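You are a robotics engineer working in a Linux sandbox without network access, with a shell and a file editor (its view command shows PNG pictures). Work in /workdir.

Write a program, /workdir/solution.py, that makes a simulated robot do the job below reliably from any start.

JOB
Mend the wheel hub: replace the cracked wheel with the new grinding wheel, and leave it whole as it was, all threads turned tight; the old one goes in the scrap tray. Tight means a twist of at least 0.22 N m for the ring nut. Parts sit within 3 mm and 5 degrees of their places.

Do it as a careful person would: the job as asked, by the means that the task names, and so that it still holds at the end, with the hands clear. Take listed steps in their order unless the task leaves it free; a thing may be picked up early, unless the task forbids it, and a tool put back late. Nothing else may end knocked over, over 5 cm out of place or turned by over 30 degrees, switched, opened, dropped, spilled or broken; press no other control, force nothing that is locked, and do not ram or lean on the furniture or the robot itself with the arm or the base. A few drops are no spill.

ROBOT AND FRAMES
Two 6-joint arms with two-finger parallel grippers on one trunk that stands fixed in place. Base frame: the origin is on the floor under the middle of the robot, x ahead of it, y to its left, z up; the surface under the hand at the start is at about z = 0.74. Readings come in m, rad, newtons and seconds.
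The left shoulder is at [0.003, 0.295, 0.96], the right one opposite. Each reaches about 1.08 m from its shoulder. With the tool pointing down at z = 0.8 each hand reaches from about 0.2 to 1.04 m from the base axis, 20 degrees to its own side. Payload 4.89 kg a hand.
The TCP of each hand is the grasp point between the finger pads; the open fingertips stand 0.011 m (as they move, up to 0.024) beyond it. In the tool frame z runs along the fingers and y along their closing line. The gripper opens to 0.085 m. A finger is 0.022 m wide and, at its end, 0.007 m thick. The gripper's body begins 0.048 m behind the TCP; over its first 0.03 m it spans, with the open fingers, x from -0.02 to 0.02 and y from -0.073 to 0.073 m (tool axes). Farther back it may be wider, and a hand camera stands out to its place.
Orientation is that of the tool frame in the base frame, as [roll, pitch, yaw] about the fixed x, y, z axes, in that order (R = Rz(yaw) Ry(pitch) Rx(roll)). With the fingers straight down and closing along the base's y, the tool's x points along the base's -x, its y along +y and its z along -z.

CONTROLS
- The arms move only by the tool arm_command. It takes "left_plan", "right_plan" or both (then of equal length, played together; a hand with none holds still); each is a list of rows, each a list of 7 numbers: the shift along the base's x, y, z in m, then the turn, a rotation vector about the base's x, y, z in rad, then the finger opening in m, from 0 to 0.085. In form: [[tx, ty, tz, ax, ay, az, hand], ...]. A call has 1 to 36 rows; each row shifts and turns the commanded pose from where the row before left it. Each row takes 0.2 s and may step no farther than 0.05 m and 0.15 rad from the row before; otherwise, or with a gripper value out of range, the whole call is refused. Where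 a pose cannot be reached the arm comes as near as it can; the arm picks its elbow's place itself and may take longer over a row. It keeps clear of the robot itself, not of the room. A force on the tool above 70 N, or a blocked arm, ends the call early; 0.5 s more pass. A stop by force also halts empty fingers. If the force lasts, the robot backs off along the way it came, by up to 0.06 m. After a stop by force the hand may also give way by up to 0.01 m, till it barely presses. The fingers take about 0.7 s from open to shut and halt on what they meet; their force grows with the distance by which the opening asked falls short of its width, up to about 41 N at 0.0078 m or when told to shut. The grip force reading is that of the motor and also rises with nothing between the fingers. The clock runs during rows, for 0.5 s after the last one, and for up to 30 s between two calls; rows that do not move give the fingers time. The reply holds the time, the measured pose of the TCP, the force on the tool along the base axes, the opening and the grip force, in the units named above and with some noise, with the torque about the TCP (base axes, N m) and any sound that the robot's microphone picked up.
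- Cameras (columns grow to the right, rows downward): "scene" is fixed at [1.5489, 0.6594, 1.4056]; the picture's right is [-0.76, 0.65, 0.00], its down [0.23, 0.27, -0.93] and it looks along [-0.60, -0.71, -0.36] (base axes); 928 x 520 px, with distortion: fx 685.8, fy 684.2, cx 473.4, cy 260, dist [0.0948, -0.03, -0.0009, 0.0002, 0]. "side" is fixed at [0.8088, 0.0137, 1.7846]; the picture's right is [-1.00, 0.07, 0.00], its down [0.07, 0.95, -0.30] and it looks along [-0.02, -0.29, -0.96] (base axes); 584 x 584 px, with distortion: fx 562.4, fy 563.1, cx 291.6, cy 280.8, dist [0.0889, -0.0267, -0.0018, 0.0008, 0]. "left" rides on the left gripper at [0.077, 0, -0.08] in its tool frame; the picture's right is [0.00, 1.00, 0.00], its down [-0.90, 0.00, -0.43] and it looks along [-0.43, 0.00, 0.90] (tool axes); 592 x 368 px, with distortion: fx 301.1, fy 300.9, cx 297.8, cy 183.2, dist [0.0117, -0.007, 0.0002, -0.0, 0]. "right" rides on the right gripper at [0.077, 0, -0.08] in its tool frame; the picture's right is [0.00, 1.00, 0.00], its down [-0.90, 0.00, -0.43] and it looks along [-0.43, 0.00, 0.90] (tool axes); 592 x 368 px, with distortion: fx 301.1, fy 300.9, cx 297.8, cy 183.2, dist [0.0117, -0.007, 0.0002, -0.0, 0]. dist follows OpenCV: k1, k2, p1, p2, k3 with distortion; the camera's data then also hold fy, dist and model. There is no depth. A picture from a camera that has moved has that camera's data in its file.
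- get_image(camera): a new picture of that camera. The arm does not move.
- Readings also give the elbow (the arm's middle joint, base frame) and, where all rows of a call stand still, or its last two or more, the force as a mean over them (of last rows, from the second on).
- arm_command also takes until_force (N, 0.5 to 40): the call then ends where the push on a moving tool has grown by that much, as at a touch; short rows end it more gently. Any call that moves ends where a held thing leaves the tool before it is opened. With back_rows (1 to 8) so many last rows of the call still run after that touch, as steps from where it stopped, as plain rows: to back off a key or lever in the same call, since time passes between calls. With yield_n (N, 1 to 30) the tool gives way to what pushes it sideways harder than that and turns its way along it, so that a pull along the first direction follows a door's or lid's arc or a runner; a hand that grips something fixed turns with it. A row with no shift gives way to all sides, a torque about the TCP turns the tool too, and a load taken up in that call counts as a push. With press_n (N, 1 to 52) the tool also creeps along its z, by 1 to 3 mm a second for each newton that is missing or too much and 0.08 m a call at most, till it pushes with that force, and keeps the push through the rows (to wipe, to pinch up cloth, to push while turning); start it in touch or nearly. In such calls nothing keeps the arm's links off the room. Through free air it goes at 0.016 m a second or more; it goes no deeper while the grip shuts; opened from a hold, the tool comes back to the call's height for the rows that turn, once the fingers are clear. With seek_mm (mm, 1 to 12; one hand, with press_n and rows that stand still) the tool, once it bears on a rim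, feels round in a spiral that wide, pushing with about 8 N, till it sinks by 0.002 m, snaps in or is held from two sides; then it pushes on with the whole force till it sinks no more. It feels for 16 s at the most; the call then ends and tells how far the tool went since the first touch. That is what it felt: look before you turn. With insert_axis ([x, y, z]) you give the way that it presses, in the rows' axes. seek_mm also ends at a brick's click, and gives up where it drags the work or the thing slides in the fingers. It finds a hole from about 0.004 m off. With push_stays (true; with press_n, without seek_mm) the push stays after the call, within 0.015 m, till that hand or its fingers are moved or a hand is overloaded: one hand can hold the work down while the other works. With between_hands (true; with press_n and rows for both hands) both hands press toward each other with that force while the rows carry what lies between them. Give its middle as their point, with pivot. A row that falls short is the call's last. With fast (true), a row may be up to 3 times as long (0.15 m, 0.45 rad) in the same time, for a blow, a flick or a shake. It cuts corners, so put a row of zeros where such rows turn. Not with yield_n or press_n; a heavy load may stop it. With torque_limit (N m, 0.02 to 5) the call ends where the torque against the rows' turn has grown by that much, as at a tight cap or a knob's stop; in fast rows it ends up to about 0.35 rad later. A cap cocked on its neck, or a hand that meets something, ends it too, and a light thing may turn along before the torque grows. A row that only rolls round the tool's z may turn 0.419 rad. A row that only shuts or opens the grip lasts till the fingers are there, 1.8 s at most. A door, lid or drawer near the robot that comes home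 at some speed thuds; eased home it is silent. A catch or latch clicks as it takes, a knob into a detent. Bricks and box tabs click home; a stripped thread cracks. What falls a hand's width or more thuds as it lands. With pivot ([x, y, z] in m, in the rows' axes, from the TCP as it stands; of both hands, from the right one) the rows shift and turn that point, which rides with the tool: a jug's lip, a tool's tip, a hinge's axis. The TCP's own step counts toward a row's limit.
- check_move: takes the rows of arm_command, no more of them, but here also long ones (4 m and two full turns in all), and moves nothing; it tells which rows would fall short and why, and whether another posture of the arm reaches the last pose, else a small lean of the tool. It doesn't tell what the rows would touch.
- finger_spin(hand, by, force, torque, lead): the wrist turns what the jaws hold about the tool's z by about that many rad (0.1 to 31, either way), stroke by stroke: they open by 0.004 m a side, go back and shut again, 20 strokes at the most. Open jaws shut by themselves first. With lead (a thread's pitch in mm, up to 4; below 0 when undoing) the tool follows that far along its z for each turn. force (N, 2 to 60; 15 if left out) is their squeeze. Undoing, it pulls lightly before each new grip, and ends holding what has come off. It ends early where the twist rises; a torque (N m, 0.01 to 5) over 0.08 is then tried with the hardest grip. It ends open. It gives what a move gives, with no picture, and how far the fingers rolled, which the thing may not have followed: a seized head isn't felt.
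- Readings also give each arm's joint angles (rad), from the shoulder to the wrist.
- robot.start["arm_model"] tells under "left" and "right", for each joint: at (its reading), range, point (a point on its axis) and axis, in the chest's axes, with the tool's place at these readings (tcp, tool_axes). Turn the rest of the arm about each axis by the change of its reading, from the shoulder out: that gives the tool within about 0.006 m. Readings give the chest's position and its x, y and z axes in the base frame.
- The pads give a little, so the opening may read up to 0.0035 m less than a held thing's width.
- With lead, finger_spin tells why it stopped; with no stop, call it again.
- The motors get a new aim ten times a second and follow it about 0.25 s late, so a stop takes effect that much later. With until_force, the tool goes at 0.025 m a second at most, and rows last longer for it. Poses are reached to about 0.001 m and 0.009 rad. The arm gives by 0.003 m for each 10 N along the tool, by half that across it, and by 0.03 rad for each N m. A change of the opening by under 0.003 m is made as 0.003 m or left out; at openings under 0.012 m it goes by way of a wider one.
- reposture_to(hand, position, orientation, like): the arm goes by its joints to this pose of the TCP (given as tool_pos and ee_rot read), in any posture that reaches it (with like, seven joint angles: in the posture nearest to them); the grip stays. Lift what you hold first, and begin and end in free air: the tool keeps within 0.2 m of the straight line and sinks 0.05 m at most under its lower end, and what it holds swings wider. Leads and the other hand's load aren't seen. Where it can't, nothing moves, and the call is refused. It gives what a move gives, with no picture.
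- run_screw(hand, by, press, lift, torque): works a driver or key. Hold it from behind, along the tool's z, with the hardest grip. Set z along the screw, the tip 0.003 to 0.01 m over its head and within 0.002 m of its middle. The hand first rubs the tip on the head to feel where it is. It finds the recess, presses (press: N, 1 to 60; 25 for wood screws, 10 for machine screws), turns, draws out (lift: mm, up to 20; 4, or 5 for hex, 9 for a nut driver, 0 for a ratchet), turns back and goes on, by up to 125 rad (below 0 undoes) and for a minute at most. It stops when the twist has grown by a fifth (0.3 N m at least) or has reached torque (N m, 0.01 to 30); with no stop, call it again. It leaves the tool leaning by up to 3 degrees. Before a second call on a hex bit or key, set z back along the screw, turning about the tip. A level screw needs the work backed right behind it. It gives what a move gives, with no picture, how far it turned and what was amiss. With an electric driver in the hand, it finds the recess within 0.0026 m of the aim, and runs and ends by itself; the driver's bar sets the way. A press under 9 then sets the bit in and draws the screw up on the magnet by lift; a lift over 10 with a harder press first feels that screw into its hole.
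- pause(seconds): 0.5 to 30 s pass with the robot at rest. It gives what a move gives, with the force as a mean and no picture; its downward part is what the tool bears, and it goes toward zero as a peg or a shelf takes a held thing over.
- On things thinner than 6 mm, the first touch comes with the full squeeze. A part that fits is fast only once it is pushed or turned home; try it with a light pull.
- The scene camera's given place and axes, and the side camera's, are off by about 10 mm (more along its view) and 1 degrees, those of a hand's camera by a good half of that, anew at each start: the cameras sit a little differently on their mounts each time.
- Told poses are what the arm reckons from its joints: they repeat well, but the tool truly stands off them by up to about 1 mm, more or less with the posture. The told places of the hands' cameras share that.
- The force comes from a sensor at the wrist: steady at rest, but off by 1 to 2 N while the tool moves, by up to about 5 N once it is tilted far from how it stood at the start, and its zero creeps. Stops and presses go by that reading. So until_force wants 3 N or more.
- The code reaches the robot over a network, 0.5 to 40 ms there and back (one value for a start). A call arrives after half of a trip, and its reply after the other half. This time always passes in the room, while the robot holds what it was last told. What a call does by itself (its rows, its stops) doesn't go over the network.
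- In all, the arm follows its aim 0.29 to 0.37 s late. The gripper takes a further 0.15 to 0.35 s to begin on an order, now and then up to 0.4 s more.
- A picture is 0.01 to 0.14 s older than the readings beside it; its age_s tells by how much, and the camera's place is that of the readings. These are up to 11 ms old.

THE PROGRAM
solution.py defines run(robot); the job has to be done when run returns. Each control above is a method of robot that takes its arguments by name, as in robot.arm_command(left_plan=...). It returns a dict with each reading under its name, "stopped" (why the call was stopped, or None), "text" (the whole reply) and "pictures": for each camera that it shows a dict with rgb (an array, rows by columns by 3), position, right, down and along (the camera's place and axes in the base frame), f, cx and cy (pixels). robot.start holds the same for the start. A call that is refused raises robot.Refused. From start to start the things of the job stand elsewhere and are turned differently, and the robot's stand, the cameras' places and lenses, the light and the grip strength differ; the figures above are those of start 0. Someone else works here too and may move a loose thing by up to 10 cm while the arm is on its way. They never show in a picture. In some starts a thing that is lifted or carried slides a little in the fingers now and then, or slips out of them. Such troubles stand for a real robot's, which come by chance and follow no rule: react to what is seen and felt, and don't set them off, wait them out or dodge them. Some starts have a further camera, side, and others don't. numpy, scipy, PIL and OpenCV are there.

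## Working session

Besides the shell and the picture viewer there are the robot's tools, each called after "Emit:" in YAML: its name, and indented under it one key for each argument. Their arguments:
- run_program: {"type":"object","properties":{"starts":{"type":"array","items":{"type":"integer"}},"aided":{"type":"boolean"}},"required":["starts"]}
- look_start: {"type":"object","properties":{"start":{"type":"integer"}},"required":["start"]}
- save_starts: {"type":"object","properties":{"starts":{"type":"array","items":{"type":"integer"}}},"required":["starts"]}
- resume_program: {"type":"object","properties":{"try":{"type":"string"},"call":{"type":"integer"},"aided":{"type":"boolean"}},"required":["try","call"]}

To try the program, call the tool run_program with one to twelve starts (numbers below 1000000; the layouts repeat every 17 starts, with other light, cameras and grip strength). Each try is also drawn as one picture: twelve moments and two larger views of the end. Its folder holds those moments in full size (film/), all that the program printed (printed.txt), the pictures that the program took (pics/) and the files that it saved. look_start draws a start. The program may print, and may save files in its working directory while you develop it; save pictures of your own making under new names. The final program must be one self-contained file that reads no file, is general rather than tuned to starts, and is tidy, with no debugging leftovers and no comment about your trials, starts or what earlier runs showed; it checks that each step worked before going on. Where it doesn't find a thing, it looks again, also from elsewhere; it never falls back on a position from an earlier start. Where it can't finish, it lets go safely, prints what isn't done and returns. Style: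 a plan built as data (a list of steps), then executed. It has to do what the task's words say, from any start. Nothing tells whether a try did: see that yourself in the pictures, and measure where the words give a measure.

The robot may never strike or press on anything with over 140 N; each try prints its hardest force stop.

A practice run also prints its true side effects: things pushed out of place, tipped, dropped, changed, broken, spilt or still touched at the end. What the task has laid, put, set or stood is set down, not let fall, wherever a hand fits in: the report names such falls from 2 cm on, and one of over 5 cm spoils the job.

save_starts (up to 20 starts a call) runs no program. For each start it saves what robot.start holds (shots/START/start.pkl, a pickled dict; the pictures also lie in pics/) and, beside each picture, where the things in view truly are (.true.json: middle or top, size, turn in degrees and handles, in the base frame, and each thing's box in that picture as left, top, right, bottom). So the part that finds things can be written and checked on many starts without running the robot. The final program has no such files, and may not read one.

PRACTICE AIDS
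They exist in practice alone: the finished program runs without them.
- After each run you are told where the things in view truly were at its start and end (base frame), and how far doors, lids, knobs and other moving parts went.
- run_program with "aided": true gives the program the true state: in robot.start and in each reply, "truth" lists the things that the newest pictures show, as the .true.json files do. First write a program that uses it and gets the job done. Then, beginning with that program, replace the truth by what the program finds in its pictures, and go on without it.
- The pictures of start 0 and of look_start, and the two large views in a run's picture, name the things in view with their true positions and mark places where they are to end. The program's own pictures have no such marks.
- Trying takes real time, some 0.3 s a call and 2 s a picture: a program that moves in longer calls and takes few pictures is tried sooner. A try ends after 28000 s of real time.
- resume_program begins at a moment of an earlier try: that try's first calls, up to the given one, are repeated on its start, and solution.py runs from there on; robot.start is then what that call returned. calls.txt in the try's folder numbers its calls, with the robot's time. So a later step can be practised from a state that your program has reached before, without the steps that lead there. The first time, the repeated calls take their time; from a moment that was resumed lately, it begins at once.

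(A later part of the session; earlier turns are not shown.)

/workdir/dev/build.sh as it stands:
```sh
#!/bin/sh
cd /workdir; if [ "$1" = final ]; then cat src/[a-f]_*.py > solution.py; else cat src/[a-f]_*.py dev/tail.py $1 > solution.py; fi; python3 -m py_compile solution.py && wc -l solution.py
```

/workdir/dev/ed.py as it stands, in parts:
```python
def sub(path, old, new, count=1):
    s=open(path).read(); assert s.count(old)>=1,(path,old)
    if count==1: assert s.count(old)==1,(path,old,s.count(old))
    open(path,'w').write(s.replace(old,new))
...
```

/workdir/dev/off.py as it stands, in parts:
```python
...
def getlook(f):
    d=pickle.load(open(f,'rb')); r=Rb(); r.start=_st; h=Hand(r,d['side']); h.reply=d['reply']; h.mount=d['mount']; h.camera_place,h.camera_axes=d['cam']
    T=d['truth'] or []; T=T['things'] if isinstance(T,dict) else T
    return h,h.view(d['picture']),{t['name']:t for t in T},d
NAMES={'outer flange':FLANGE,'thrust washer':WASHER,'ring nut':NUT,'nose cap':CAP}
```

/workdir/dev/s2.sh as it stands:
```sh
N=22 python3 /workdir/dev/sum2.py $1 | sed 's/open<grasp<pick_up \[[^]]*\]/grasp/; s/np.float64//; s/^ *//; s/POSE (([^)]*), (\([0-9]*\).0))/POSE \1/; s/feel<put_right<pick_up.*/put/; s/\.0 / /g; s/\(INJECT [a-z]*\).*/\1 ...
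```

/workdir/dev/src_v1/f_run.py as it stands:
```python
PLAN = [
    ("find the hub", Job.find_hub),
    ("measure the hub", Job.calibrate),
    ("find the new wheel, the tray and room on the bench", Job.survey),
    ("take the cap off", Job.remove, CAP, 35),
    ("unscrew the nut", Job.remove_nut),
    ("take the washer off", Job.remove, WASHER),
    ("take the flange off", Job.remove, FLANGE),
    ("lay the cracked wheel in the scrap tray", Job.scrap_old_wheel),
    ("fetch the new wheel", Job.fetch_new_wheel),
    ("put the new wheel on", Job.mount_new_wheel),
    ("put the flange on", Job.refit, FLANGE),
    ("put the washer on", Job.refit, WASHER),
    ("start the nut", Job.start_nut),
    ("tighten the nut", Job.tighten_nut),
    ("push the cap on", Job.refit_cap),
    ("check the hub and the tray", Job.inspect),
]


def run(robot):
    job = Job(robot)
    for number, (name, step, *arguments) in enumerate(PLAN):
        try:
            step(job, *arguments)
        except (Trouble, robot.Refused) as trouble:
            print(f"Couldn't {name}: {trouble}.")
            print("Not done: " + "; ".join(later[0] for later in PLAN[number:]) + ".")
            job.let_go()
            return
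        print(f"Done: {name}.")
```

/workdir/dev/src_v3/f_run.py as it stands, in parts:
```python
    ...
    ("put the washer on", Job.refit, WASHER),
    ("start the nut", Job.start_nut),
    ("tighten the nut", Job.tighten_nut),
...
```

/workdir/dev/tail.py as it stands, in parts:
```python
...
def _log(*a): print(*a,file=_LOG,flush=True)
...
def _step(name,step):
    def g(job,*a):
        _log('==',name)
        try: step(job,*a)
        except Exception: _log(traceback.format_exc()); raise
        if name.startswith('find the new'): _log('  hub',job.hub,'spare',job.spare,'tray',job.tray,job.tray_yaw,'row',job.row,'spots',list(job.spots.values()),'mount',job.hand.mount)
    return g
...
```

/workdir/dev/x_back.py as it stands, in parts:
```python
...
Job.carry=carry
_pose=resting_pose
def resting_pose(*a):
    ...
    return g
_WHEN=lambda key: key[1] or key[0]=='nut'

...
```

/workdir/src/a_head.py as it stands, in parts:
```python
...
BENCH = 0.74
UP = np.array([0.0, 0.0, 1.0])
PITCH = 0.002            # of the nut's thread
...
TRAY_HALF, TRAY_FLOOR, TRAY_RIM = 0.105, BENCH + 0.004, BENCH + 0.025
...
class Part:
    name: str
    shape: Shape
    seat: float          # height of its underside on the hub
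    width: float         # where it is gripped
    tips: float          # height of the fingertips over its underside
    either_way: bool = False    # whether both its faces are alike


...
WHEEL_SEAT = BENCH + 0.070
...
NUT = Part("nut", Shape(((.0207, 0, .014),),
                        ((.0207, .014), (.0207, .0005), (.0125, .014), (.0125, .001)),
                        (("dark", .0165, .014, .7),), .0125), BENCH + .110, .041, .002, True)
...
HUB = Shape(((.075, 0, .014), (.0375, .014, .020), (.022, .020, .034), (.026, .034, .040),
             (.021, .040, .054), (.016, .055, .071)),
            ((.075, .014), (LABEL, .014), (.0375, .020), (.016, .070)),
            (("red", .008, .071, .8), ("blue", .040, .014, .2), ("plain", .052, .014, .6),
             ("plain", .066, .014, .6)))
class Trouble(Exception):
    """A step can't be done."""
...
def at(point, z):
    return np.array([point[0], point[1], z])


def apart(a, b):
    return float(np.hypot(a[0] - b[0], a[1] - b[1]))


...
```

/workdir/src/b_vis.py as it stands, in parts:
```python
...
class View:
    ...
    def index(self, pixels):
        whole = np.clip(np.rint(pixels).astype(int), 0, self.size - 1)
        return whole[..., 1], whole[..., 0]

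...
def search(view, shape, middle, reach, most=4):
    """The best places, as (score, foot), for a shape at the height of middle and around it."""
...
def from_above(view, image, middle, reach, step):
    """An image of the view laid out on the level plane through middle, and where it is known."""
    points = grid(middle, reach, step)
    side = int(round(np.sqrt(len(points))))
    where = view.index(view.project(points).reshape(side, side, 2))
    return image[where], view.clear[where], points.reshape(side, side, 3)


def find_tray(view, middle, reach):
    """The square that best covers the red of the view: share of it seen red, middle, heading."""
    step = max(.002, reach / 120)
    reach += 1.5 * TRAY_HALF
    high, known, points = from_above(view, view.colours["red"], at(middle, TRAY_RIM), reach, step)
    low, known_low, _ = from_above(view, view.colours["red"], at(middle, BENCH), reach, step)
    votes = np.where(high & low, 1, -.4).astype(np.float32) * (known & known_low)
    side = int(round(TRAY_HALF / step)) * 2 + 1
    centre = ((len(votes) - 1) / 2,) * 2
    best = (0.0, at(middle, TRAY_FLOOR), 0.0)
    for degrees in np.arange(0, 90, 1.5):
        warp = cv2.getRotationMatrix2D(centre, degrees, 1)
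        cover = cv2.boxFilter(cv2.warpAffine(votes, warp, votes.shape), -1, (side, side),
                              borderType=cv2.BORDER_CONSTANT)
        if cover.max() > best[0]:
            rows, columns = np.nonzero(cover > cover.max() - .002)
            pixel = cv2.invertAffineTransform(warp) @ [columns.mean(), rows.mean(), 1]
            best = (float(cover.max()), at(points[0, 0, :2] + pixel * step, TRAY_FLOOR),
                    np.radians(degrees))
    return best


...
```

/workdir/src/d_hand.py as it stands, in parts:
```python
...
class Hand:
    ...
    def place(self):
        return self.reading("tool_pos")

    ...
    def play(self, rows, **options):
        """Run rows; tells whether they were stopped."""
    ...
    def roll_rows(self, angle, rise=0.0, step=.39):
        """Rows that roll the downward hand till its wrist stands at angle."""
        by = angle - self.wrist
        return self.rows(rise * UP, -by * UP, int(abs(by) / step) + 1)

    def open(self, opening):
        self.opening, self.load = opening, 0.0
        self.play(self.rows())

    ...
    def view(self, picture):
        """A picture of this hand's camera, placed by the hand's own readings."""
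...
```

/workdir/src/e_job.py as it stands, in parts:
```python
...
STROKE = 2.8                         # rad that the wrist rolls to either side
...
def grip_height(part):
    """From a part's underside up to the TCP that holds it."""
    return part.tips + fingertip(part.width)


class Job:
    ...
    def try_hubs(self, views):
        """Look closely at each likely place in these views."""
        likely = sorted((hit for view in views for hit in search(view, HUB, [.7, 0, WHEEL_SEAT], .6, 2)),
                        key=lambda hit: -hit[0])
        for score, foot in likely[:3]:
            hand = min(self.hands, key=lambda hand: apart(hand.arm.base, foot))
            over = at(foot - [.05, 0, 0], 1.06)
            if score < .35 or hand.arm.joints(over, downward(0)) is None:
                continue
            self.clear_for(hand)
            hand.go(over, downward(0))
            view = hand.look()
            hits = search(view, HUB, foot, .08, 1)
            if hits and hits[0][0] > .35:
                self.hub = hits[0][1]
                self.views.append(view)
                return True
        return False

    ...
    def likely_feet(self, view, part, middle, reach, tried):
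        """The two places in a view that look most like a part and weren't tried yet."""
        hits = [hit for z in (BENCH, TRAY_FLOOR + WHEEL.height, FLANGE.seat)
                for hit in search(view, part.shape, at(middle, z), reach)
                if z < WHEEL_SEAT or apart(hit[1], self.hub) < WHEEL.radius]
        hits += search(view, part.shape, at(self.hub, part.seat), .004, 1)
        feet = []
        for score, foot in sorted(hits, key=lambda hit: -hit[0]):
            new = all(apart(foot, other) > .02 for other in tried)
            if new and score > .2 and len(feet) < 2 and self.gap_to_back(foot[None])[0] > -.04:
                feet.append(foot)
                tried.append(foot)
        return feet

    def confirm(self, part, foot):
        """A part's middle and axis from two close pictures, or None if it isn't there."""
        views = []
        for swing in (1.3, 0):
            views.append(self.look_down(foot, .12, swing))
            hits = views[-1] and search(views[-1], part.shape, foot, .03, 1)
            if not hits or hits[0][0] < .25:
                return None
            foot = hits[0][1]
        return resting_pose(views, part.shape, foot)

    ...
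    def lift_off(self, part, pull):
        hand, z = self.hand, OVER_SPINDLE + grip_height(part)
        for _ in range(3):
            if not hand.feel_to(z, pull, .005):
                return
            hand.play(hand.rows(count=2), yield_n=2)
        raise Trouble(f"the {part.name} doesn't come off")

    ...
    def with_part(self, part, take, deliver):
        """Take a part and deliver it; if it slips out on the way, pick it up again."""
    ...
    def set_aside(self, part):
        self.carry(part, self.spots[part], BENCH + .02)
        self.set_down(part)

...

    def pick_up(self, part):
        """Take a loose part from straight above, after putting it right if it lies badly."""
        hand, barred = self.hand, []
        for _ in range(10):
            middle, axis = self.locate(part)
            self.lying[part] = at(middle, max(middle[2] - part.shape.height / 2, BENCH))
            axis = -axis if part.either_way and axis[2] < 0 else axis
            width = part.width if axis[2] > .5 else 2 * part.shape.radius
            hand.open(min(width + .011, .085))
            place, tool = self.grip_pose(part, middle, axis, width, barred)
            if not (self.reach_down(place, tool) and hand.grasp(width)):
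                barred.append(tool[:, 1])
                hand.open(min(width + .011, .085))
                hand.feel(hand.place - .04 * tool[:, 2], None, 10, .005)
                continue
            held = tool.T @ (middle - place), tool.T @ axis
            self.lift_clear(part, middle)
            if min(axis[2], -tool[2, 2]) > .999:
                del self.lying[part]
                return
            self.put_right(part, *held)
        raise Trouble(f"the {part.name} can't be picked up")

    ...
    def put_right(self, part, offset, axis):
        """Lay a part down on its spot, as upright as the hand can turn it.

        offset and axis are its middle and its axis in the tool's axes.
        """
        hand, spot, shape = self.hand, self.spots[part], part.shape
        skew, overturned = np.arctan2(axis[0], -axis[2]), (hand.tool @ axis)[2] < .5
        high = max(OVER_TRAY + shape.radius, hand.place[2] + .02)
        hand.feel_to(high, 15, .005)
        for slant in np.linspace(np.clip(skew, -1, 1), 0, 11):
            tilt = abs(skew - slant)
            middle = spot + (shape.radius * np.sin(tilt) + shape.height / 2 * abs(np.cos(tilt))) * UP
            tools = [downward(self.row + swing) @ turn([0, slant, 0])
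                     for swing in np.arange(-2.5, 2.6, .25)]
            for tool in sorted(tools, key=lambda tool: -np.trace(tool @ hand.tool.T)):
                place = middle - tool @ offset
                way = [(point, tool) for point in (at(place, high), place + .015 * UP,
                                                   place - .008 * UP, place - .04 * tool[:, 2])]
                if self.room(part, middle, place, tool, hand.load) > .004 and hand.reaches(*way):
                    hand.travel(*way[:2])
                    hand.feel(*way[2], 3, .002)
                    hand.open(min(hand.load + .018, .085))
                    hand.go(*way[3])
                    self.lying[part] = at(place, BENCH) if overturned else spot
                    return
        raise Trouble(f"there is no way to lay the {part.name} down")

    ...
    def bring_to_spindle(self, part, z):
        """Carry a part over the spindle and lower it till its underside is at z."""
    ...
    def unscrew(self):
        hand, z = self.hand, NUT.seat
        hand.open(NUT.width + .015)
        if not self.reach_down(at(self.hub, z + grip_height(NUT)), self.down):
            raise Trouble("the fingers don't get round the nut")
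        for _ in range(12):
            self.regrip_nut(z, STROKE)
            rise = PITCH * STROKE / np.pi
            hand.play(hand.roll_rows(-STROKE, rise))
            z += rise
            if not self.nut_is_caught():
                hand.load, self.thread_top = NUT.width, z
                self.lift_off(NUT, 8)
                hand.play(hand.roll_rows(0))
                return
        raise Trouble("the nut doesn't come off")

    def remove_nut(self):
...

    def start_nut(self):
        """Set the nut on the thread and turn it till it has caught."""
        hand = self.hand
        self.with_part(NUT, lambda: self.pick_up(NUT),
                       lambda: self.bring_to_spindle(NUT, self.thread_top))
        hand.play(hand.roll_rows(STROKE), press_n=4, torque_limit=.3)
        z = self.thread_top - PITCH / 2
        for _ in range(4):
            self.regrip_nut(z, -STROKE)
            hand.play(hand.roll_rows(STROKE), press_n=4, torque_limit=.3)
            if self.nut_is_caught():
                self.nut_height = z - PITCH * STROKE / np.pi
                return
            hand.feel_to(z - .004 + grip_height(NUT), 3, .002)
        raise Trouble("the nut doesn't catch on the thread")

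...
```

View /tmp/m.png

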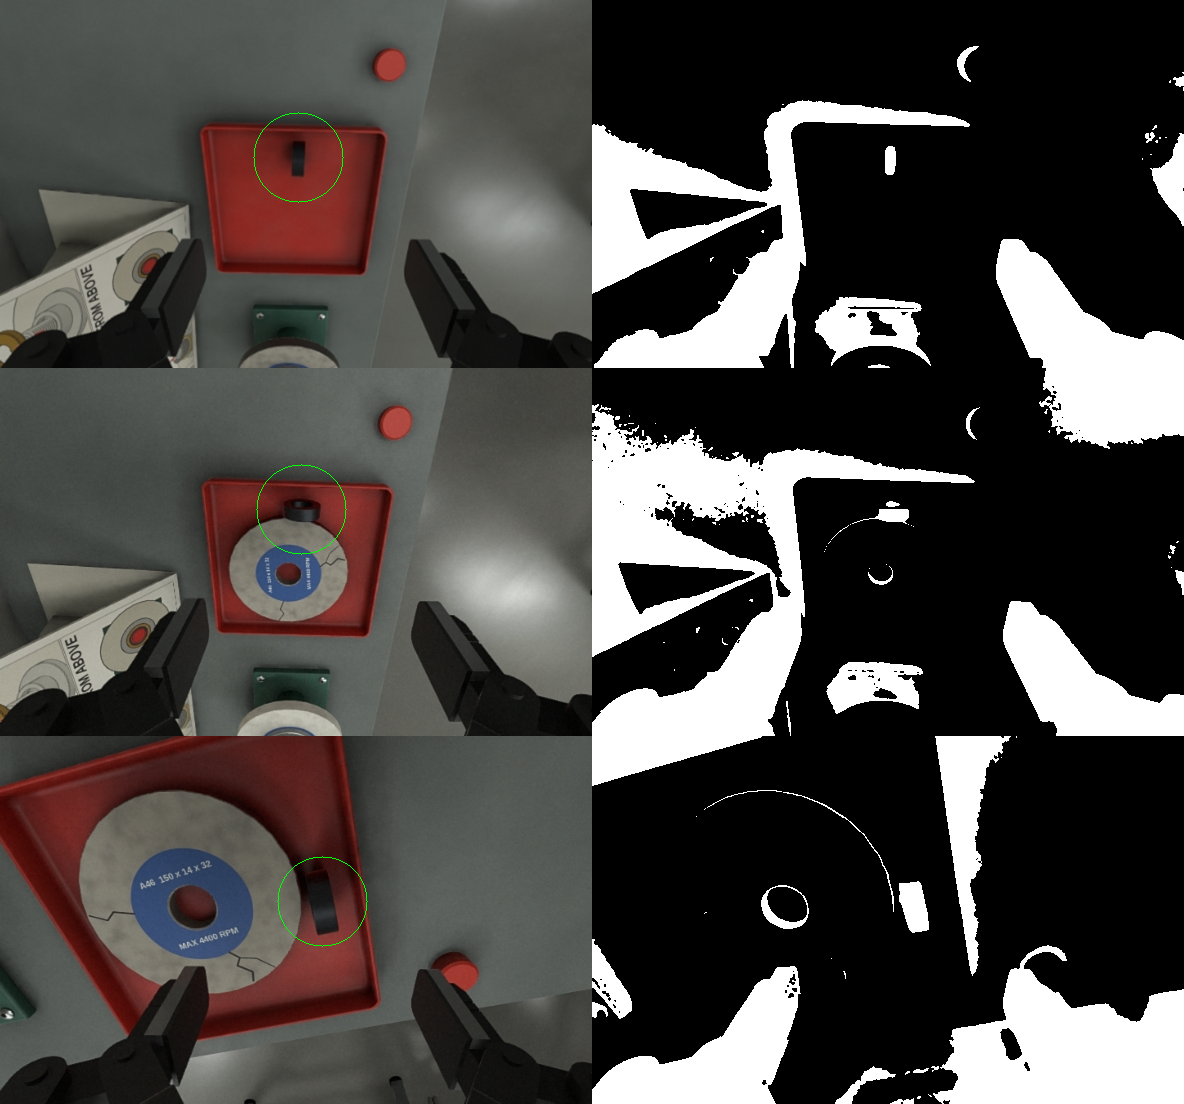

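```bash
cd /workdir && cat dev/ed.py && cat > /tmp/e.py <<'E'
import sys; sys.path.insert(0,'/workdir/dev')
from ed import *
sub(V,'''def find_tray(view, middle, reach):''','''def blots(view, shape, middle, reach):
    """The places, as (score, foot), where a patch of a shape's colour has about its size."""
    step = .001
    marked, known, points = from_above(view, view.colours[shape.patches[0][0]],
                                       middle + shape.height * UP, reach, step)
    found = []
    for patch in cv2.findContours(np.uint8(marked & known), cv2.RETR_LIST, cv2.CHAIN_APPROX_NONE)[0]:
        (column, row), sides, _ = cv2.minAreaRect(patch)
        if min(sides) * step > .3 * shape.radius and 1 < max(sides) * step / shape.radius < 2.6:
            found.append((.55 * cv2.contourArea(patch) / np.prod(sides),
                          at(points[int(row), int(column)], middle[2])))
    return found


def likely(view, shape, middle, reach):
    """The places, best first, where a shape may lie any way up."""
    return sorted(search(view, shape, middle, reach) + blots(view, shape, middle, reach),
                  key=lambda hit: -hit[0])


def find_tray(view, middle, reach):''')
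sub(J,'''for hit in search(view, part.shape, at(middle, z), reach)
''','''for hit in likely(view, part.shape, at(middle, z), reach)
''')
sub(J,"hits = views[-1] and search(views[-1], part.shape, foot, .03, 1)","hits = views[-1] and likely(views[-1], part.shape, foot, .035)")
sub(J,'''        likely = sorted((hit for view in views for hit in search(view, HUB, [.7, 0, WHEEL_SEAT], .6, 2)),
                        key=lambda hit: -hit[0])
        for score, foot in likely[:3]:''','''        hits = [hit for view in views for hit in search(view, HUB, [.7, 0, WHEEL_SEAT], .6, 2)]
        for score, foot in sorted(hits, key=lambda hit: -hit[0])[:3]:''')
E
python3 /tmp/e.py; cd dev; cat > t22.py <<'E'
from off import *
import re
# all locate-looks and confirm-looks of the injection runs: rank of the true place among candidates
for d in sorted(glob.glob('/workdir/runs/03[345]_*')):
    part=None
    for l in open(d+'/log.txt'):
        if l.startswith('INJECT'): name=[k for k in NAMES if l.split()[1] in k][0]; part=NAMES[name]; first=True
        if l.startswith('LOOK') and part and 'locate' in l and first:
            first=False
            h,v,T,_=getlook(f"{d}/look{int(l.split()[1]):02d}.pkl")
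            if name not in T: continue
            t=T[name]; c=np.array(t['centre'],float)
            if t['tilt'] in(0,1,179,180): continue
            mid=h.place
            out=[]
            for fn in (search,likely):
                hits=sorted([x for z in (BENCH,TRAY_FLOOR+.014) for x in fn(v,part.shape,at(mid,z),.2)],key=lambda x:-x[0]); tried=[]; rank=None
                for s,f in hits:
                    if all(apart(f,o)>.02 for o in tried):
                        tried.append(f)
                        if apart(f,c)<.025 and rank is None: rank=(len(tried),round(float(s),2))
                out.append(rank)
            print(d[-11:],part.name,t['tilt'],out,flush=True)
E
python3 t22.py
```

```text
def sub(path, old, new, count=1):
    s=open(path).read(); assert s.count(old)>=1,(path,old)
    if count==1: assert s.count(old)==1,(path,old,s.count(old))
    open(path,'w').write(s.replace(old,new))
def cut(path, a, b, new):
    s=open(path).read(); i=s.index(a); j=s.index(b,i) if b else len(s); open(path,'w').write(s[:i]+new+s[j:])
H,V,A,D,J,R=['/workdir/src/'+n+'.py' for n in('a_head','b_vis','c_arm','d_hand','e_job','f_run')]
/033_start3 nut 160 [(1, 0.6), (1, 0.6)]
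/033_start3 washer 28 [(1, 0.82), (1, 0.82)]
/033_start3 flange 20 [(1, 0.61), (1, 0.61)]
/033_start8 washer 29 [(1, 0.83), (1, 0.83)]
/033_start8 flange 27 [(1, 0.54), (1, 0.54)]
/033_start9 nut 90 [(1, 0.51), (1, 0.51)]
/033_start9 washer 27 [(1, 0.88), (1, 0.88)]
/033_start9 flange 76 [(4, 0.39), (5, 0.39)]
034_start10 flange 141 [(1, 0.59), (1, 0.59)]
034_start15 nut 90 [(1, 0.54), (1, 0.54)]
034_start16 washer 33 [(1, 0.66), (1, 0.66)]
034_start16 flange 25 [(1, 0.61), (1, 0.61)]
/034_start3 cap 90 [(1, 0.75), (1, 0.75)]
/034_start3 washer 32 [(1, 0.85), (1, 0.85)]
/034_start3 flange 20 [(1, 0.62), (1, 0.62)]
/035_start0 flange 6 [(1, 0.81), (1, 0.81)]
/035_start0 nut 41 [(1, 0.69), (1, 0.69)]
/035_start0 cap 90 [(2, 0.55), (2, 0.55)]
035_start10 flange 24 [(1, 0.59), (1, 0.59)]
035_start10 washer 39 [(1, 0.84), (1, 0.84)]
035_start10 nut 90 [(2, 0.35), (2, 0.35)]
035_start11 nut 169 [(1, 0.71), (1, 0.71)]
/035_start3 flange 9 [(1, 0.77), (1, 0.77)]
/035_start3 washer 21 [(1, 0.9), (1, 0.9)]
```

```bash
cd /workdir/dev; cat > t23.py <<'E'
from off import *
for f in ['035_start5/look10','035_start10/look29','035_start10/look32','035_start10/look33']:
    h,v,T,d=getlook('/workdir/runs/'+f+'.pkl'); c=np.array(T['ring nut']['centre'],float)
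    print(f,c)
    for z in (BENCH,TRAY_FLOOR+.014):
        marked, known, points = from_above(v, v.colours['dark'], at(h.place,z+.014), .2, .001)
        for patch in cv2.findContours(np.uint8(marked & known), cv2.RETR_LIST, cv2.CHAIN_APPROX_NONE)[0]:
            (column, row), sides, _ = cv2.minAreaRect(patch); p=points[int(row),int(column)]
            if apart(p,c)<.03: print('  ',p,np.round(sides),cv2.contourArea(patch))
        print('  ',[(round(s,2),f) for s,f in blots(v,NUT.shape,at(h.place,z),.2)])
E
python3 t23.py
```

```text
035_start5/look10 [ 0.48  -0.234  0.765]
   [ 0.4873 -0.2346  0.754 ] [13. 36.] 410.0
   [(np.float64(0.18), array([ 0.3763, -0.1586,  0.74  ])), (np.float64(0.48), array([ 0.4873, -0.2346,  0.74  ]))]
   [ 0.4803 -0.2346  0.772 ] [12. 34.] 352.0
   [(np.float64(0.19), array([ 0.3743, -0.1636,  0.758 ])), (np.float64(0.47), array([ 0.4803, -0.2346,  0.758 ]))]
035_start10/look29 [ 0.523 -0.185  0.765]
   [ 0.5442 -0.1664  0.754 ] [0. 0.] 0.0
   [ 0.5192 -0.1864  0.754 ] [15.  7.] 66.0
   [ 0.5342 -0.2014  0.754 ] [18. 67.] 517.0
   [(np.float64(0.13), array([ 0.4312, -0.1094,  0.74  ])), (np.float64(0.11), array([ 0.6172, -0.1964,  0.74  ])), (np.float64(0.23), array([ 0.6162, -0.3584,  0.74  ]))]
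   [ 0.5392 -0.1624  0.772 ] [0. 0.] 0.0
   [ 0.5382 -0.1644  0.772 ] [0. 0.] 0.0
   [ 0.5372 -0.1684  0.772 ] [0. 0.] 0.0
   [ 0.5142 -0.1864  0.772 ] [14.  6.] 58.0
   [ 0.5282 -0.2004  0.772 ] [17. 64.] 455.0
   [(np.float64(0.13), array([ 0.4302, -0.1144,  0.758 ])), (np.float64(0.1), array([ 0.6062, -0.1964,  0.758 ]))]
035_start10/look32 [ 0.523 -0.185  0.765]
   [ 0.5394 -0.1767  0.754 ] [0. 0.] 0.0
   [ 0.5384 -0.1797  0.754 ] [2. 0.] 0.0
   [ 0.5364 -0.1877  0.754 ] [9. 2.] 4.5
   [ 0.5364 -0.1947  0.754 ] [1. 1.] 0.5
   [ 0.5234 -0.1767  0.754 ] [17. 40.] 575.0
   [ 0.5364 -0.2007  0.754 ] [7. 1.] 0.5
   [ 0.5374 -0.2077  0.754 ] [1. 3.] 0.5
   [ 0.5384 -0.2107  0.754 ] [0. 0.] 0.0
   [(np.float64(0.24), array([ 0.6014, -0.0087,  0.74  ])), (np.float64(0.33), array([ 0.3834, -0.0497,  0.74  ])), (np.float64(0.44), array([ 0.3434, -0.0417,  0.74  ])), (np.float64(0.2), array([ 0.4304, -0.1177,  0.74  ])), (np.float64(0.46), array([ 0.5234, -0.1767,  0.74  ])), (np.float64(0.15), array([ 0.6164, -0.1937,  0.74  ])), (np.float64(0.02), array([ 0.6044, -0.2067,  0.74  ]))]
   [ 0.5374 -0.1857  0.772 ] [2. 0.] 0.0
   [ 0.5354 -0.1927  0.772 ] [6. 1.] 1.0
   [ 0.5354 -0.1987  0.772 ] [3. 1.] 1.0
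   [ 0.5244 -0.1837  0.772 ] [36. 16.] 468.5
   [ 0.5354 -0.2027  0.772 ] [1. 1.] 0.5
   [ 0.5354 -0.2057  0.772 ] [1. 1.] 0.5
   [ 0.5354 -0.2097  0.772 ] [3. 1.] 1.0
   [(np.float64(0.24), array([ 0.5944, -0.0317,  0.758 ])), (np.float64(0.35), array([ 0.3954, -0.0687,  0.758 ])), (np.float64(0.39), array([ 0.3534, -0.0597,  0.758 ])), (np.float64(0.2), array([ 0.4384, -0.1307,  0.758 ])), (np.float64(0.45), array([ 0.5244, -0.1837,  0.758 ])), (np.float64(0.16), array([ 0.6084, -0.1997,  0.758 ]))]
035_start10/look33 [ 0.523 -0.185  0.765]
   [ 0.5255 -0.1812  0.754 ] [35. 16.] 461.5
   [ 0.5375 -0.1972  0.754 ] [37.  2.] 15.0
   [(np.float64(0.14), array([ 0.4345, -0.1122,  0.74  ])), (np.float64(0.45), array([ 0.5255, -0.1812,  0.74  ])), (np.float64(0.08), array([ 0.6155, -0.1942,  0.74  ]))]
   [ 0.5235 -0.1852  0.772 ] [33. 15.] 416.5
   [ 0.5355 -0.2002  0.772 ] [34.  2.] 14.0
   [(np.float64(0.14), array([ 0.4385, -0.1202,  0.758 ])), (np.float64(0.46), array([ 0.5235, -0.1852,  0.758 ])), (np.float64(0.07), array([ 0.6095, -0.1982,  0.758 ]))]
```

```bash
cd /workdir && for d in runs/031_*; do grep -A40 "== start the nut" $d/log.txt | grep -m2 "lower_onto_spindle\| start_nut<g<run" | sed 's/.*p=\[[^ ]* *[-0-9.]* *\([-0-9.]* *[-0-9.]*\) *\].*/\1/' | tr '\n' '|'; grep -B3 "feel<feel_to<lift_off" $d/log.txt | grep -m1 "nut_is_caught" | sed 's/.*p=\(\[[^]]*\]\).*/\1/'; done
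cat > /tmp/e.py <<'E'
import sys; sys.path.insert(0,'/workdir/dev')
from ed import *
sub(H,"    either_way: bool = False    # whether both its faces are alike","    two_faced: bool = False    # whether it looks the same from both sides")
sub(J,'''    def pick_up(self, part):
        """Take a loose part from straight above, after putting it right if it lies badly."""
''','''    def pick_up(self, part, facing=UP):
        """Take a loose part from straight above, after putting it right if it lies badly.

        Where both its faces look the same, the one toward facing counts as its top.
        """
''')
sub(J,"axis = -axis if part.either_way and axis[2] < 0 else axis","axis = -axis if part.two_faced and axis @ facing < 0 else axis")
sub(J,'''            self.put_right(part, *held)
''','''            facing = self.put_right(part, *held)
''')
sub(J,'''        """Lay a part down on its spot, as upright as the hand can turn it.
''','''        """Lay a part down on its spot, as upright as the hand can turn it; gives its axis then.
''')
sub(J,'''                    self.lying[part] = at(place, BENCH) if overturned else spot
                    return
''','''                    self.lying[part] = at(place, BENCH) if overturned else spot
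                    return tool @ axis
''')
sub(J,'''                self.lift_off(NUT, 8)
                hand.play(hand.roll_rows(0))
                return
        raise Trouble("the nut doesn't come off")
''','''                return self.lift_nut()
        raise Trouble("the nut doesn't come off")

    def lift_nut(self):
        self.hand.load = NUT.width
        self.lift_off(NUT, 8)
        self.hand.play(self.hand.roll_rows(0))
''')
sub(J,"                hand.load, self.thread_top = NUT.width, z\n","                self.thread_top = z\n")
sub(J,'''    def start_nut(self):
        """Set the nut on the thread and turn it till it has caught."""
        hand = self.hand
        self.with_part(NUT, lambda: self.pick_up(NUT),
                       lambda: self.bring_to_spindle(NUT, self.thread_top))
        hand.play(hand.roll_rows(STROKE), press_n=4, torque_limit=.3)
        z = self.thread_top - PITCH / 2
''','''    def set_nut_on(self):
        """Set the nut on the thread; upside down it slides past, and is then turned over."""
        hand = self.hand
        for facing in UP, -UP, -UP:
            self.with_part(NUT, lambda: self.pick_up(NUT, facing),
                           lambda: self.bring_to_spindle(NUT, self.thread_top))
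            hand.play(hand.roll_rows(STROKE), press_n=4, torque_limit=.3)
            if hand.place[2] - grip_height(NUT) > (self.thread_top + NUT.seat) / 2 - .002:
                return
            self.with_part(NUT, self.lift_nut, lambda: self.set_aside(NUT))
        raise Trouble("the nut slides past the thread")

    def start_nut(self):
        """Turn the nut till it has caught."""
        hand, z = self.hand, self.thread_top - PITCH / 2
''')
sub(R,'''    ("start the nut", Job.start_nut),''','''    ("set the nut on the thread", Job.set_nut_on),
    ("start the nut", Job.start_nut),''')
E
python3 /tmp/e.py; python3 -c "
import sys; sys.path.insert(0,'dev')
from off import *
print(grip_height(NUT), NUT.seat)"
```

```text
-0.2396  0.8915|-0.2395  0.8903|[ 0.8507 -0.24    0.8929]
-0.2903  0.8879|-0.2905  0.8868|[ 0.8009 -0.2904  0.8922]
[ 0.8002 -0.2398  0.8925]
-0.2394  0.8872|-0.2392  0.886|[ 0.7995 -0.2393  0.8921]
-0.2898  0.8874|-0.29    0.8863|[ 0.8499 -0.29    0.892 ]
-0.2897  0.8874|-0.2895  0.8867|[ 0.8502 -0.2899  0.8923]
-0.239   0.8861|-0.2392  0.8852|[ 0.8007 -0.2396  0.8924]
[ 0.85   -0.1903  0.8924]
-0.2905  0.8865|-0.2905  0.8855|[ 0.8489 -0.2907  0.8926]
-0.2892  0.8869|-0.2892  0.8859|[ 0.7998 -0.2897  0.8929]
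[ 0.8499 -0.2911  0.8922]
0.8872|0.8861|[0.7712 0.2902 0.8926]
0.024509008277936298 0.85
```

```bash
cd /workdir && python3 - <<'E'
s=open('dev/x_back.py').read()
i=s.index('_pose=resting_pose'); tail=s[i:].replace("_WHEN=lambda key: key[1] or key[0]=='nut'","")
open('dev/x_flip.py','w').write('\n'+tail+'''
def _flip(job):
    _log('INJECT nut flip'); job.with_part(NUT,lambda: job.pick_up(NUT,-UP),lambda: job.set_aside(NUT))
PLAN=PLAN[:5]+[('flip',_step('flip',_flip))]+PLAN[11:-1]
''')
E
dev/build.sh dev/x_flip.py; python3 - <<'E'
import re
print([l for l in open('/workdir/src/f_run.py') if '("' in l][11])
E
```

```text
1918 solution.py
    ("set the nut on the thread", Job.set_nut_on),
```

Emit:
run_program:
  starts: [3,5,11,14]
  aided: true

```text
start 3: the program ran to its end; ended at 1063 s after 606 calls; force stops 0; side effects: none; picture: runs/036_start3/film.png
truly, at the start (base frame, m): grinding wheel middle [0.969, 0.431, 0.807], turned -135.0 degrees; outer flange middle [0.806, 0.255, 0.834], turned -135.0 degrees; thrust washer middle [0.806, 0.255, 0.847], turned -135.0 degrees; ring nut middle [0.806, 0.255, 0.857], turned -135.0 degrees; nose cap middle [0.806, 0.255, 0.873], turned -135.0 degrees; cracked wheel middle [0.806, 0.255, 0.817], turned -135.0 degrees; hub tray top [0.629, 0.078, 0.744], turned -135.0 degrees; scrap tray middle [0.629, 0.078, 0.752], turned -135.0 degrees
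truly, at the end (base frame, m): grinding wheel middle [0.969, 0.431, 0.807], turned -135.0 degrees; outer flange middle [0.806, 0.255, 0.834], turned -135.0 degrees; thrust washer middle [0.806, 0.255, 0.847], turned -135.0 degrees; ring nut middle [0.501, -0.049, 0.747], turned 60.0 degrees; nose cap middle [0.445, 0.027, 0.748], turned -135.0 degrees; cracked wheel middle [0.806, 0.255, 0.817], turned -135.0 degrees; hub tray top [0.63, 0.088, 0.744], turned -135.0 degrees; scrap tray middle [0.63, 0.088, 0.752], turned -135.0 degrees
The nut slipped out of the fingers; looking for it.
The nut slipped out of the fingers; looking for it.
Couldn't set the nut on the thread: the nut slides past the thread.
Not done: set the nut on the thread; start the nut; tighten the nut; push the cap on.

start 5: the program ran to its end; ended at 737 s after 457 calls; force stops 0; side effects: hub cap is still touched; picture: runs/036_start5/film.png
truly, at the start (base frame, m): grinding wheel middle [1.04, -0.23, 0.807], turned -180.0 degrees; outer flange middle [0.8, -0.24, 0.834], turned -180.0 degrees; thrust washer middle [0.8, -0.24, 0.847], turned -180.0 degrees; ring nut middle [0.8, -0.24, 0.857], turned -180.0 degrees; nose cap middle [0.8, -0.24, 0.873], turned -180.0 degrees; cracked wheel middle [0.8, -0.24, 0.817], turned -180.0 degrees; hub tray top [0.55, -0.24, 0.744], turned -180.0 degrees; leaflet middle [0.758, -0.491, 0.873], turned 175.0 degrees; scrap tray middle [0.55, -0.24, 0.752], turned -180.0 degrees
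truly, at the end (base frame, m): grinding wheel middle [1.04, -0.23, 0.807], turned -180.0 degrees; outer flange middle [0.8, -0.24, 0.834], turned -180.0 degrees; thrust washer middle [0.8, -0.24, 0.847], turned 180.0 degrees; ring nut middle [0.8, -0.24, 0.857], turned 21.0 degrees; nose cap middle [0.8, -0.24, 0.873], turned 179.0 degrees; cracked wheel middle [0.8, -0.24, 0.817], turned -180.0 degrees; hub tray top [0.55, -0.24, 0.744], turned -180.0 degrees; leaflet middle [0.758, -0.491, 0.873], turned 175.0 degrees; scrap tray middle [0.55, -0.24, 0.752], turned -180.0 degrees
The nut holds a twist of 0.40 N m.
The new wheel is on, the hub is whole and tight, and the old wheel is in the tray.

start 11: the program ran to its end; ended at 697 s after 420 calls; force stops 0; side effects: hub cap is still touched; picture: runs/036_start11/film.png
truly, at the start (base frame, m): grinding wheel middle [1.09, -0.28, 0.807], turned -180.0 degrees; outer flange middle [0.85, -0.29, 0.834], turned -180.0 degrees; thrust washer middle [0.85, -0.29, 0.847], turned -180.0 degrees; ring nut middle [0.85, -0.29, 0.857], turned 180.0 degrees; nose cap middle [0.85, -0.29, 0.873], turned -180.0 degrees; cracked wheel middle [0.85, -0.29, 0.817], turned 180.0 degrees; hub tray top [0.6, -0.29, 0.744], turned -180.0 degrees; scrap tray middle [0.6, -0.29, 0.752], turned -180.0 degrees
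truly, at the end (base frame, m): grinding wheel middle [1.09, -0.28, 0.807], turned -180.0 degrees; outer flange middle [0.85, -0.29, 0.834], turned 180.0 degrees; thrust washer middle [0.85, -0.29, 0.847], turned 180.0 degrees; ring nut middle [0.85, -0.29, 0.857], turned 47.0 degrees; nose cap middle [0.85, -0.29, 0.873], turned 180.0 degrees; cracked wheel middle [0.85, -0.29, 0.817], turned 180.0 degrees; hub tray top [0.6, -0.29, 0.744], turned -180.0 degrees; leaflet middle [0.885, -0.55, 0.873], turned -179.0 degrees; scrap tray middle [0.6, -0.29, 0.752], turned -180.0 degrees
The nut holds a twist of 0.39 N m.
The new wheel is on, the hub is whole and tight, and the old wheel is in the tray.

start 14: the program ran to its end; ended at 465 s after 290 calls; force stops 0; side effects: hub cap is still touched; picture: runs/036_start14/film.png
truly, at the start (base frame, m): grinding wheel middle [0.933, 0.467, 0.807], turned -135.0 degrees; outer flange middle [0.771, 0.29, 0.834], turned -135.0 degrees; thrust washer middle [0.771, 0.29, 0.847], turned -135.0 degrees; ring nut middle [0.771, 0.29, 0.857], turned -135.0 degrees; nose cap middle [0.771, 0.29, 0.873], turned -135.0 degrees; cracked wheel middle [0.771, 0.29, 0.817], turned -135.0 degrees; hub tray top [0.594, 0.113, 0.744], turned -135.0 degrees; scrap tray middle [0.594, 0.113, 0.752], turned -135.0 degrees; leaflet middle [0.864, 0.011, 0.873], turned -133.0 degrees
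truly, at the end (base frame, m): grinding wheel middle [0.933, 0.467, 0.807], turned -135.0 degrees; outer flange middle [0.771, 0.29, 0.834], turned -135.0 degrees; thrust washer middle [0.771, 0.29, 0.847], turned -135.0 degrees; ring nut middle [0.771, 0.29, 0.857], turned 178.0 degrees; nose cap middle [0.771, 0.29, 0.873], turned -136.0 degrees; cracked wheel middle [0.771, 0.29, 0.817], turned -135.0 degrees; hub tray top [0.594, 0.113, 0.744], turned -135.0 degrees; scrap tray middle [0.594, 0.113, 0.752], turned -135.0 degrees; leaflet middle [0.864, 0.011, 0.873], turned -133.0 degrees
The nut slipped out of the fingers; looking for it.
The nut holds a twist of 0.41 N m.
The new wheel is on, the hub is whole and tight, and the old wheel is in the tray.
```

```bash
cd /workdir && for s in 3 5 11 14; do echo "### $s"; grep "== \|POSE\|GRIP\|ring nut\|set_nut_on<\|put_right" runs/036_start$s/log.txt | awk '/== flip/{on=1} on' | sed 's/.*\(ring nut [^;]*\);.*/\1/; s/np.float64//g; s/array//g; s/POSE.*(\([0-9]*\)\.0))/POSE \1/; s/.*travel<put_right.*//; s/.*put_right.*/put/; s/.* set_nut_on.*p=\(\[[^]]*\]\).*/PRESS \1/; s/ring nut \[\([^]]*\)\]/\1/; s/\.0 / /g' | uniq | tr '\n' '|' | sed 's/  */ /g; s/|put|*|*put//g; s/GRIP //g' | cut -c1-2500; echo; done
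```

```text
### 3
== flip|0.501, -0.048, 0.747 t0| lean 60 skew 120 room 0.007|0.502, -0.055, 0.761 t90| POSE 90| lean 47 skew 43 room 0.0192| POSE 180| lean 0 skew 0 room 0.0405|== set the nut on the thread| lean 0 skew 0 room 0.0396|0.806, 0.255, 0.901 t179|PRESS [0.8057 0.2547 0.8751]| lean 60 skew 120 room 0.007|put||0.526, -0.076, 0.747 t180| POSE 0| lean 0 skew 0 room 0.0482|0.806, 0.255, 0.9 t180|PRESS [0.8064 0.2545 0.8754]| lean 60 skew 120 room 0.007|0.544, -0.024, 0.76 t90| POSE 90| lean 47 skew 43 room -0.0044|0.544, -0.024, 0.76 t90| POSE 90| lean 47 skew 43 room -0.0033|0.544, -0.024, 0.76 t90| POSE 91| lean 38 skew 52 room 0.0007|0.544, -0.024, 0.76 t90| POSE 91| lean 26 skew 69 room 0.0007|0.544, -0.024, 0.76 t90| POSE None|0.544, -0.024, 0.76 t90| POSE 90| lean 27 skew 69 room 0.0031|0.544, -0.024, 0.76 t90| POSE 90| lean 32 skew 60 room 0.0014|put||0.536, -0.035, 0.761 t90| POSE 90| lean 56 skew 34 room 0.0073|0.501, -0.049, 0.747 t180| POSE 180| lean 0 skew 0 room 0.0409|0.807, 0.254, 0.901 t180|PRESS [0.8066 0.2542 0.8754]|

### 5
== flip|0.375, -0.232, 0.747 t0| lean 60 skew 120 room 0.007|0.36, -0.268, 0.761 t90| POSE 91| lean 46 skew 43 room 0.0167| POSE 180| lean 0 skew 0 room 0.0388|0.332, -0.203, 0.747 t180| POSE 180| lean 0 skew 0 room 0.0421|== set the nut on the thread| lean 0 skew 0 room 0.037|0.8, -0.24, 0.901 t180|PRESS [ 0.8001 -0.2396 0.8744]|0.374, -0.232, 0.747 t180| lean 60 skew 120 room 0.007|0.38, -0.235, 0.761 t90| POSE 89| lean 46 skew 43 room 0.0138|0.374, -0.232, 0.747 t0| POSE 0| lean 0 skew 0 room 0.0379|0.799, -0.239, 0.902 t1|PRESS [ 0.8002 -0.239 0.8861]|== start the nut|== tighten the nut|== push the cap on|0.8, -0.24, 0.857 t0| lean 0 skew 0 room 0.0453|0.8, -0.24, 0.857 t0|

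### 11
== flip|0.431, -0.282, 0.747 t0| lean 60 skew 120 room 0.0069|0.42, -0.312, 0.761 t90| POSE 91| lean 46 skew 43 room 0.0134|0.43, -0.281, 0.747 t180| POSE 180| lean 0 skew 0 room 0.0374|== set the nut on the thread|0.43, -0.281, 0.747 t180| lean 0 skew 0 room 0.0373|0.849, -0.29, 0.902 t180|PRESS [ 0.8502 -0.2901 0.8747]| lean 60 skew 120 room 0.0069|0.433, -0.291, 0.761 t90| POSE 89| lean 46 skew 43 room 0.0123|0.432, -0.283, 0.747 t0| POSE 0| lean 0 skew 0 room 0.0378|0.849, -0.29, 0.901 t1|PRESS [ 0.8499 -0.2901 0.8865]|== start the nut|== tighten the nut|== push the cap on|0.85, -0.29, 0.857 t0| lean 0 skew 0 room 0.0446|0.85, -0.29, 0.857 t0|

### 14
== flip|0.459, -0.007, 0.747 t0| lean 60 skew 120 room 0.007|put||0.453, -0.03, 0.747 t0| POSE 180| lean 0 skew 0 room 0.0474|== set the nut on the thread|0.46, -0.006, 0.747 t0| lean 0 skew 0 room 0.037|0.77, 0.289, 0.901 t1|PRESS [0.7704 0.2896 0.8863]|== start the nut|== tighten the nut|== push the cap on|0.771, 0.29, 0.857 t0| lean 0 skew 0 room 0.0444|0.771, 0.29, 0.857 t0|
```

```bash
cd /workdir && python3 - <<'E'
import sys; sys.path.insert(0,'/workdir/dev')
from ed import *
sub(J,"for facing in UP, -UP, -UP:","for facing in [UP] + 4 * [-UP]:")
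E
dev/build.sh dev/x_back.py
```

```text
1938 solution.py
```

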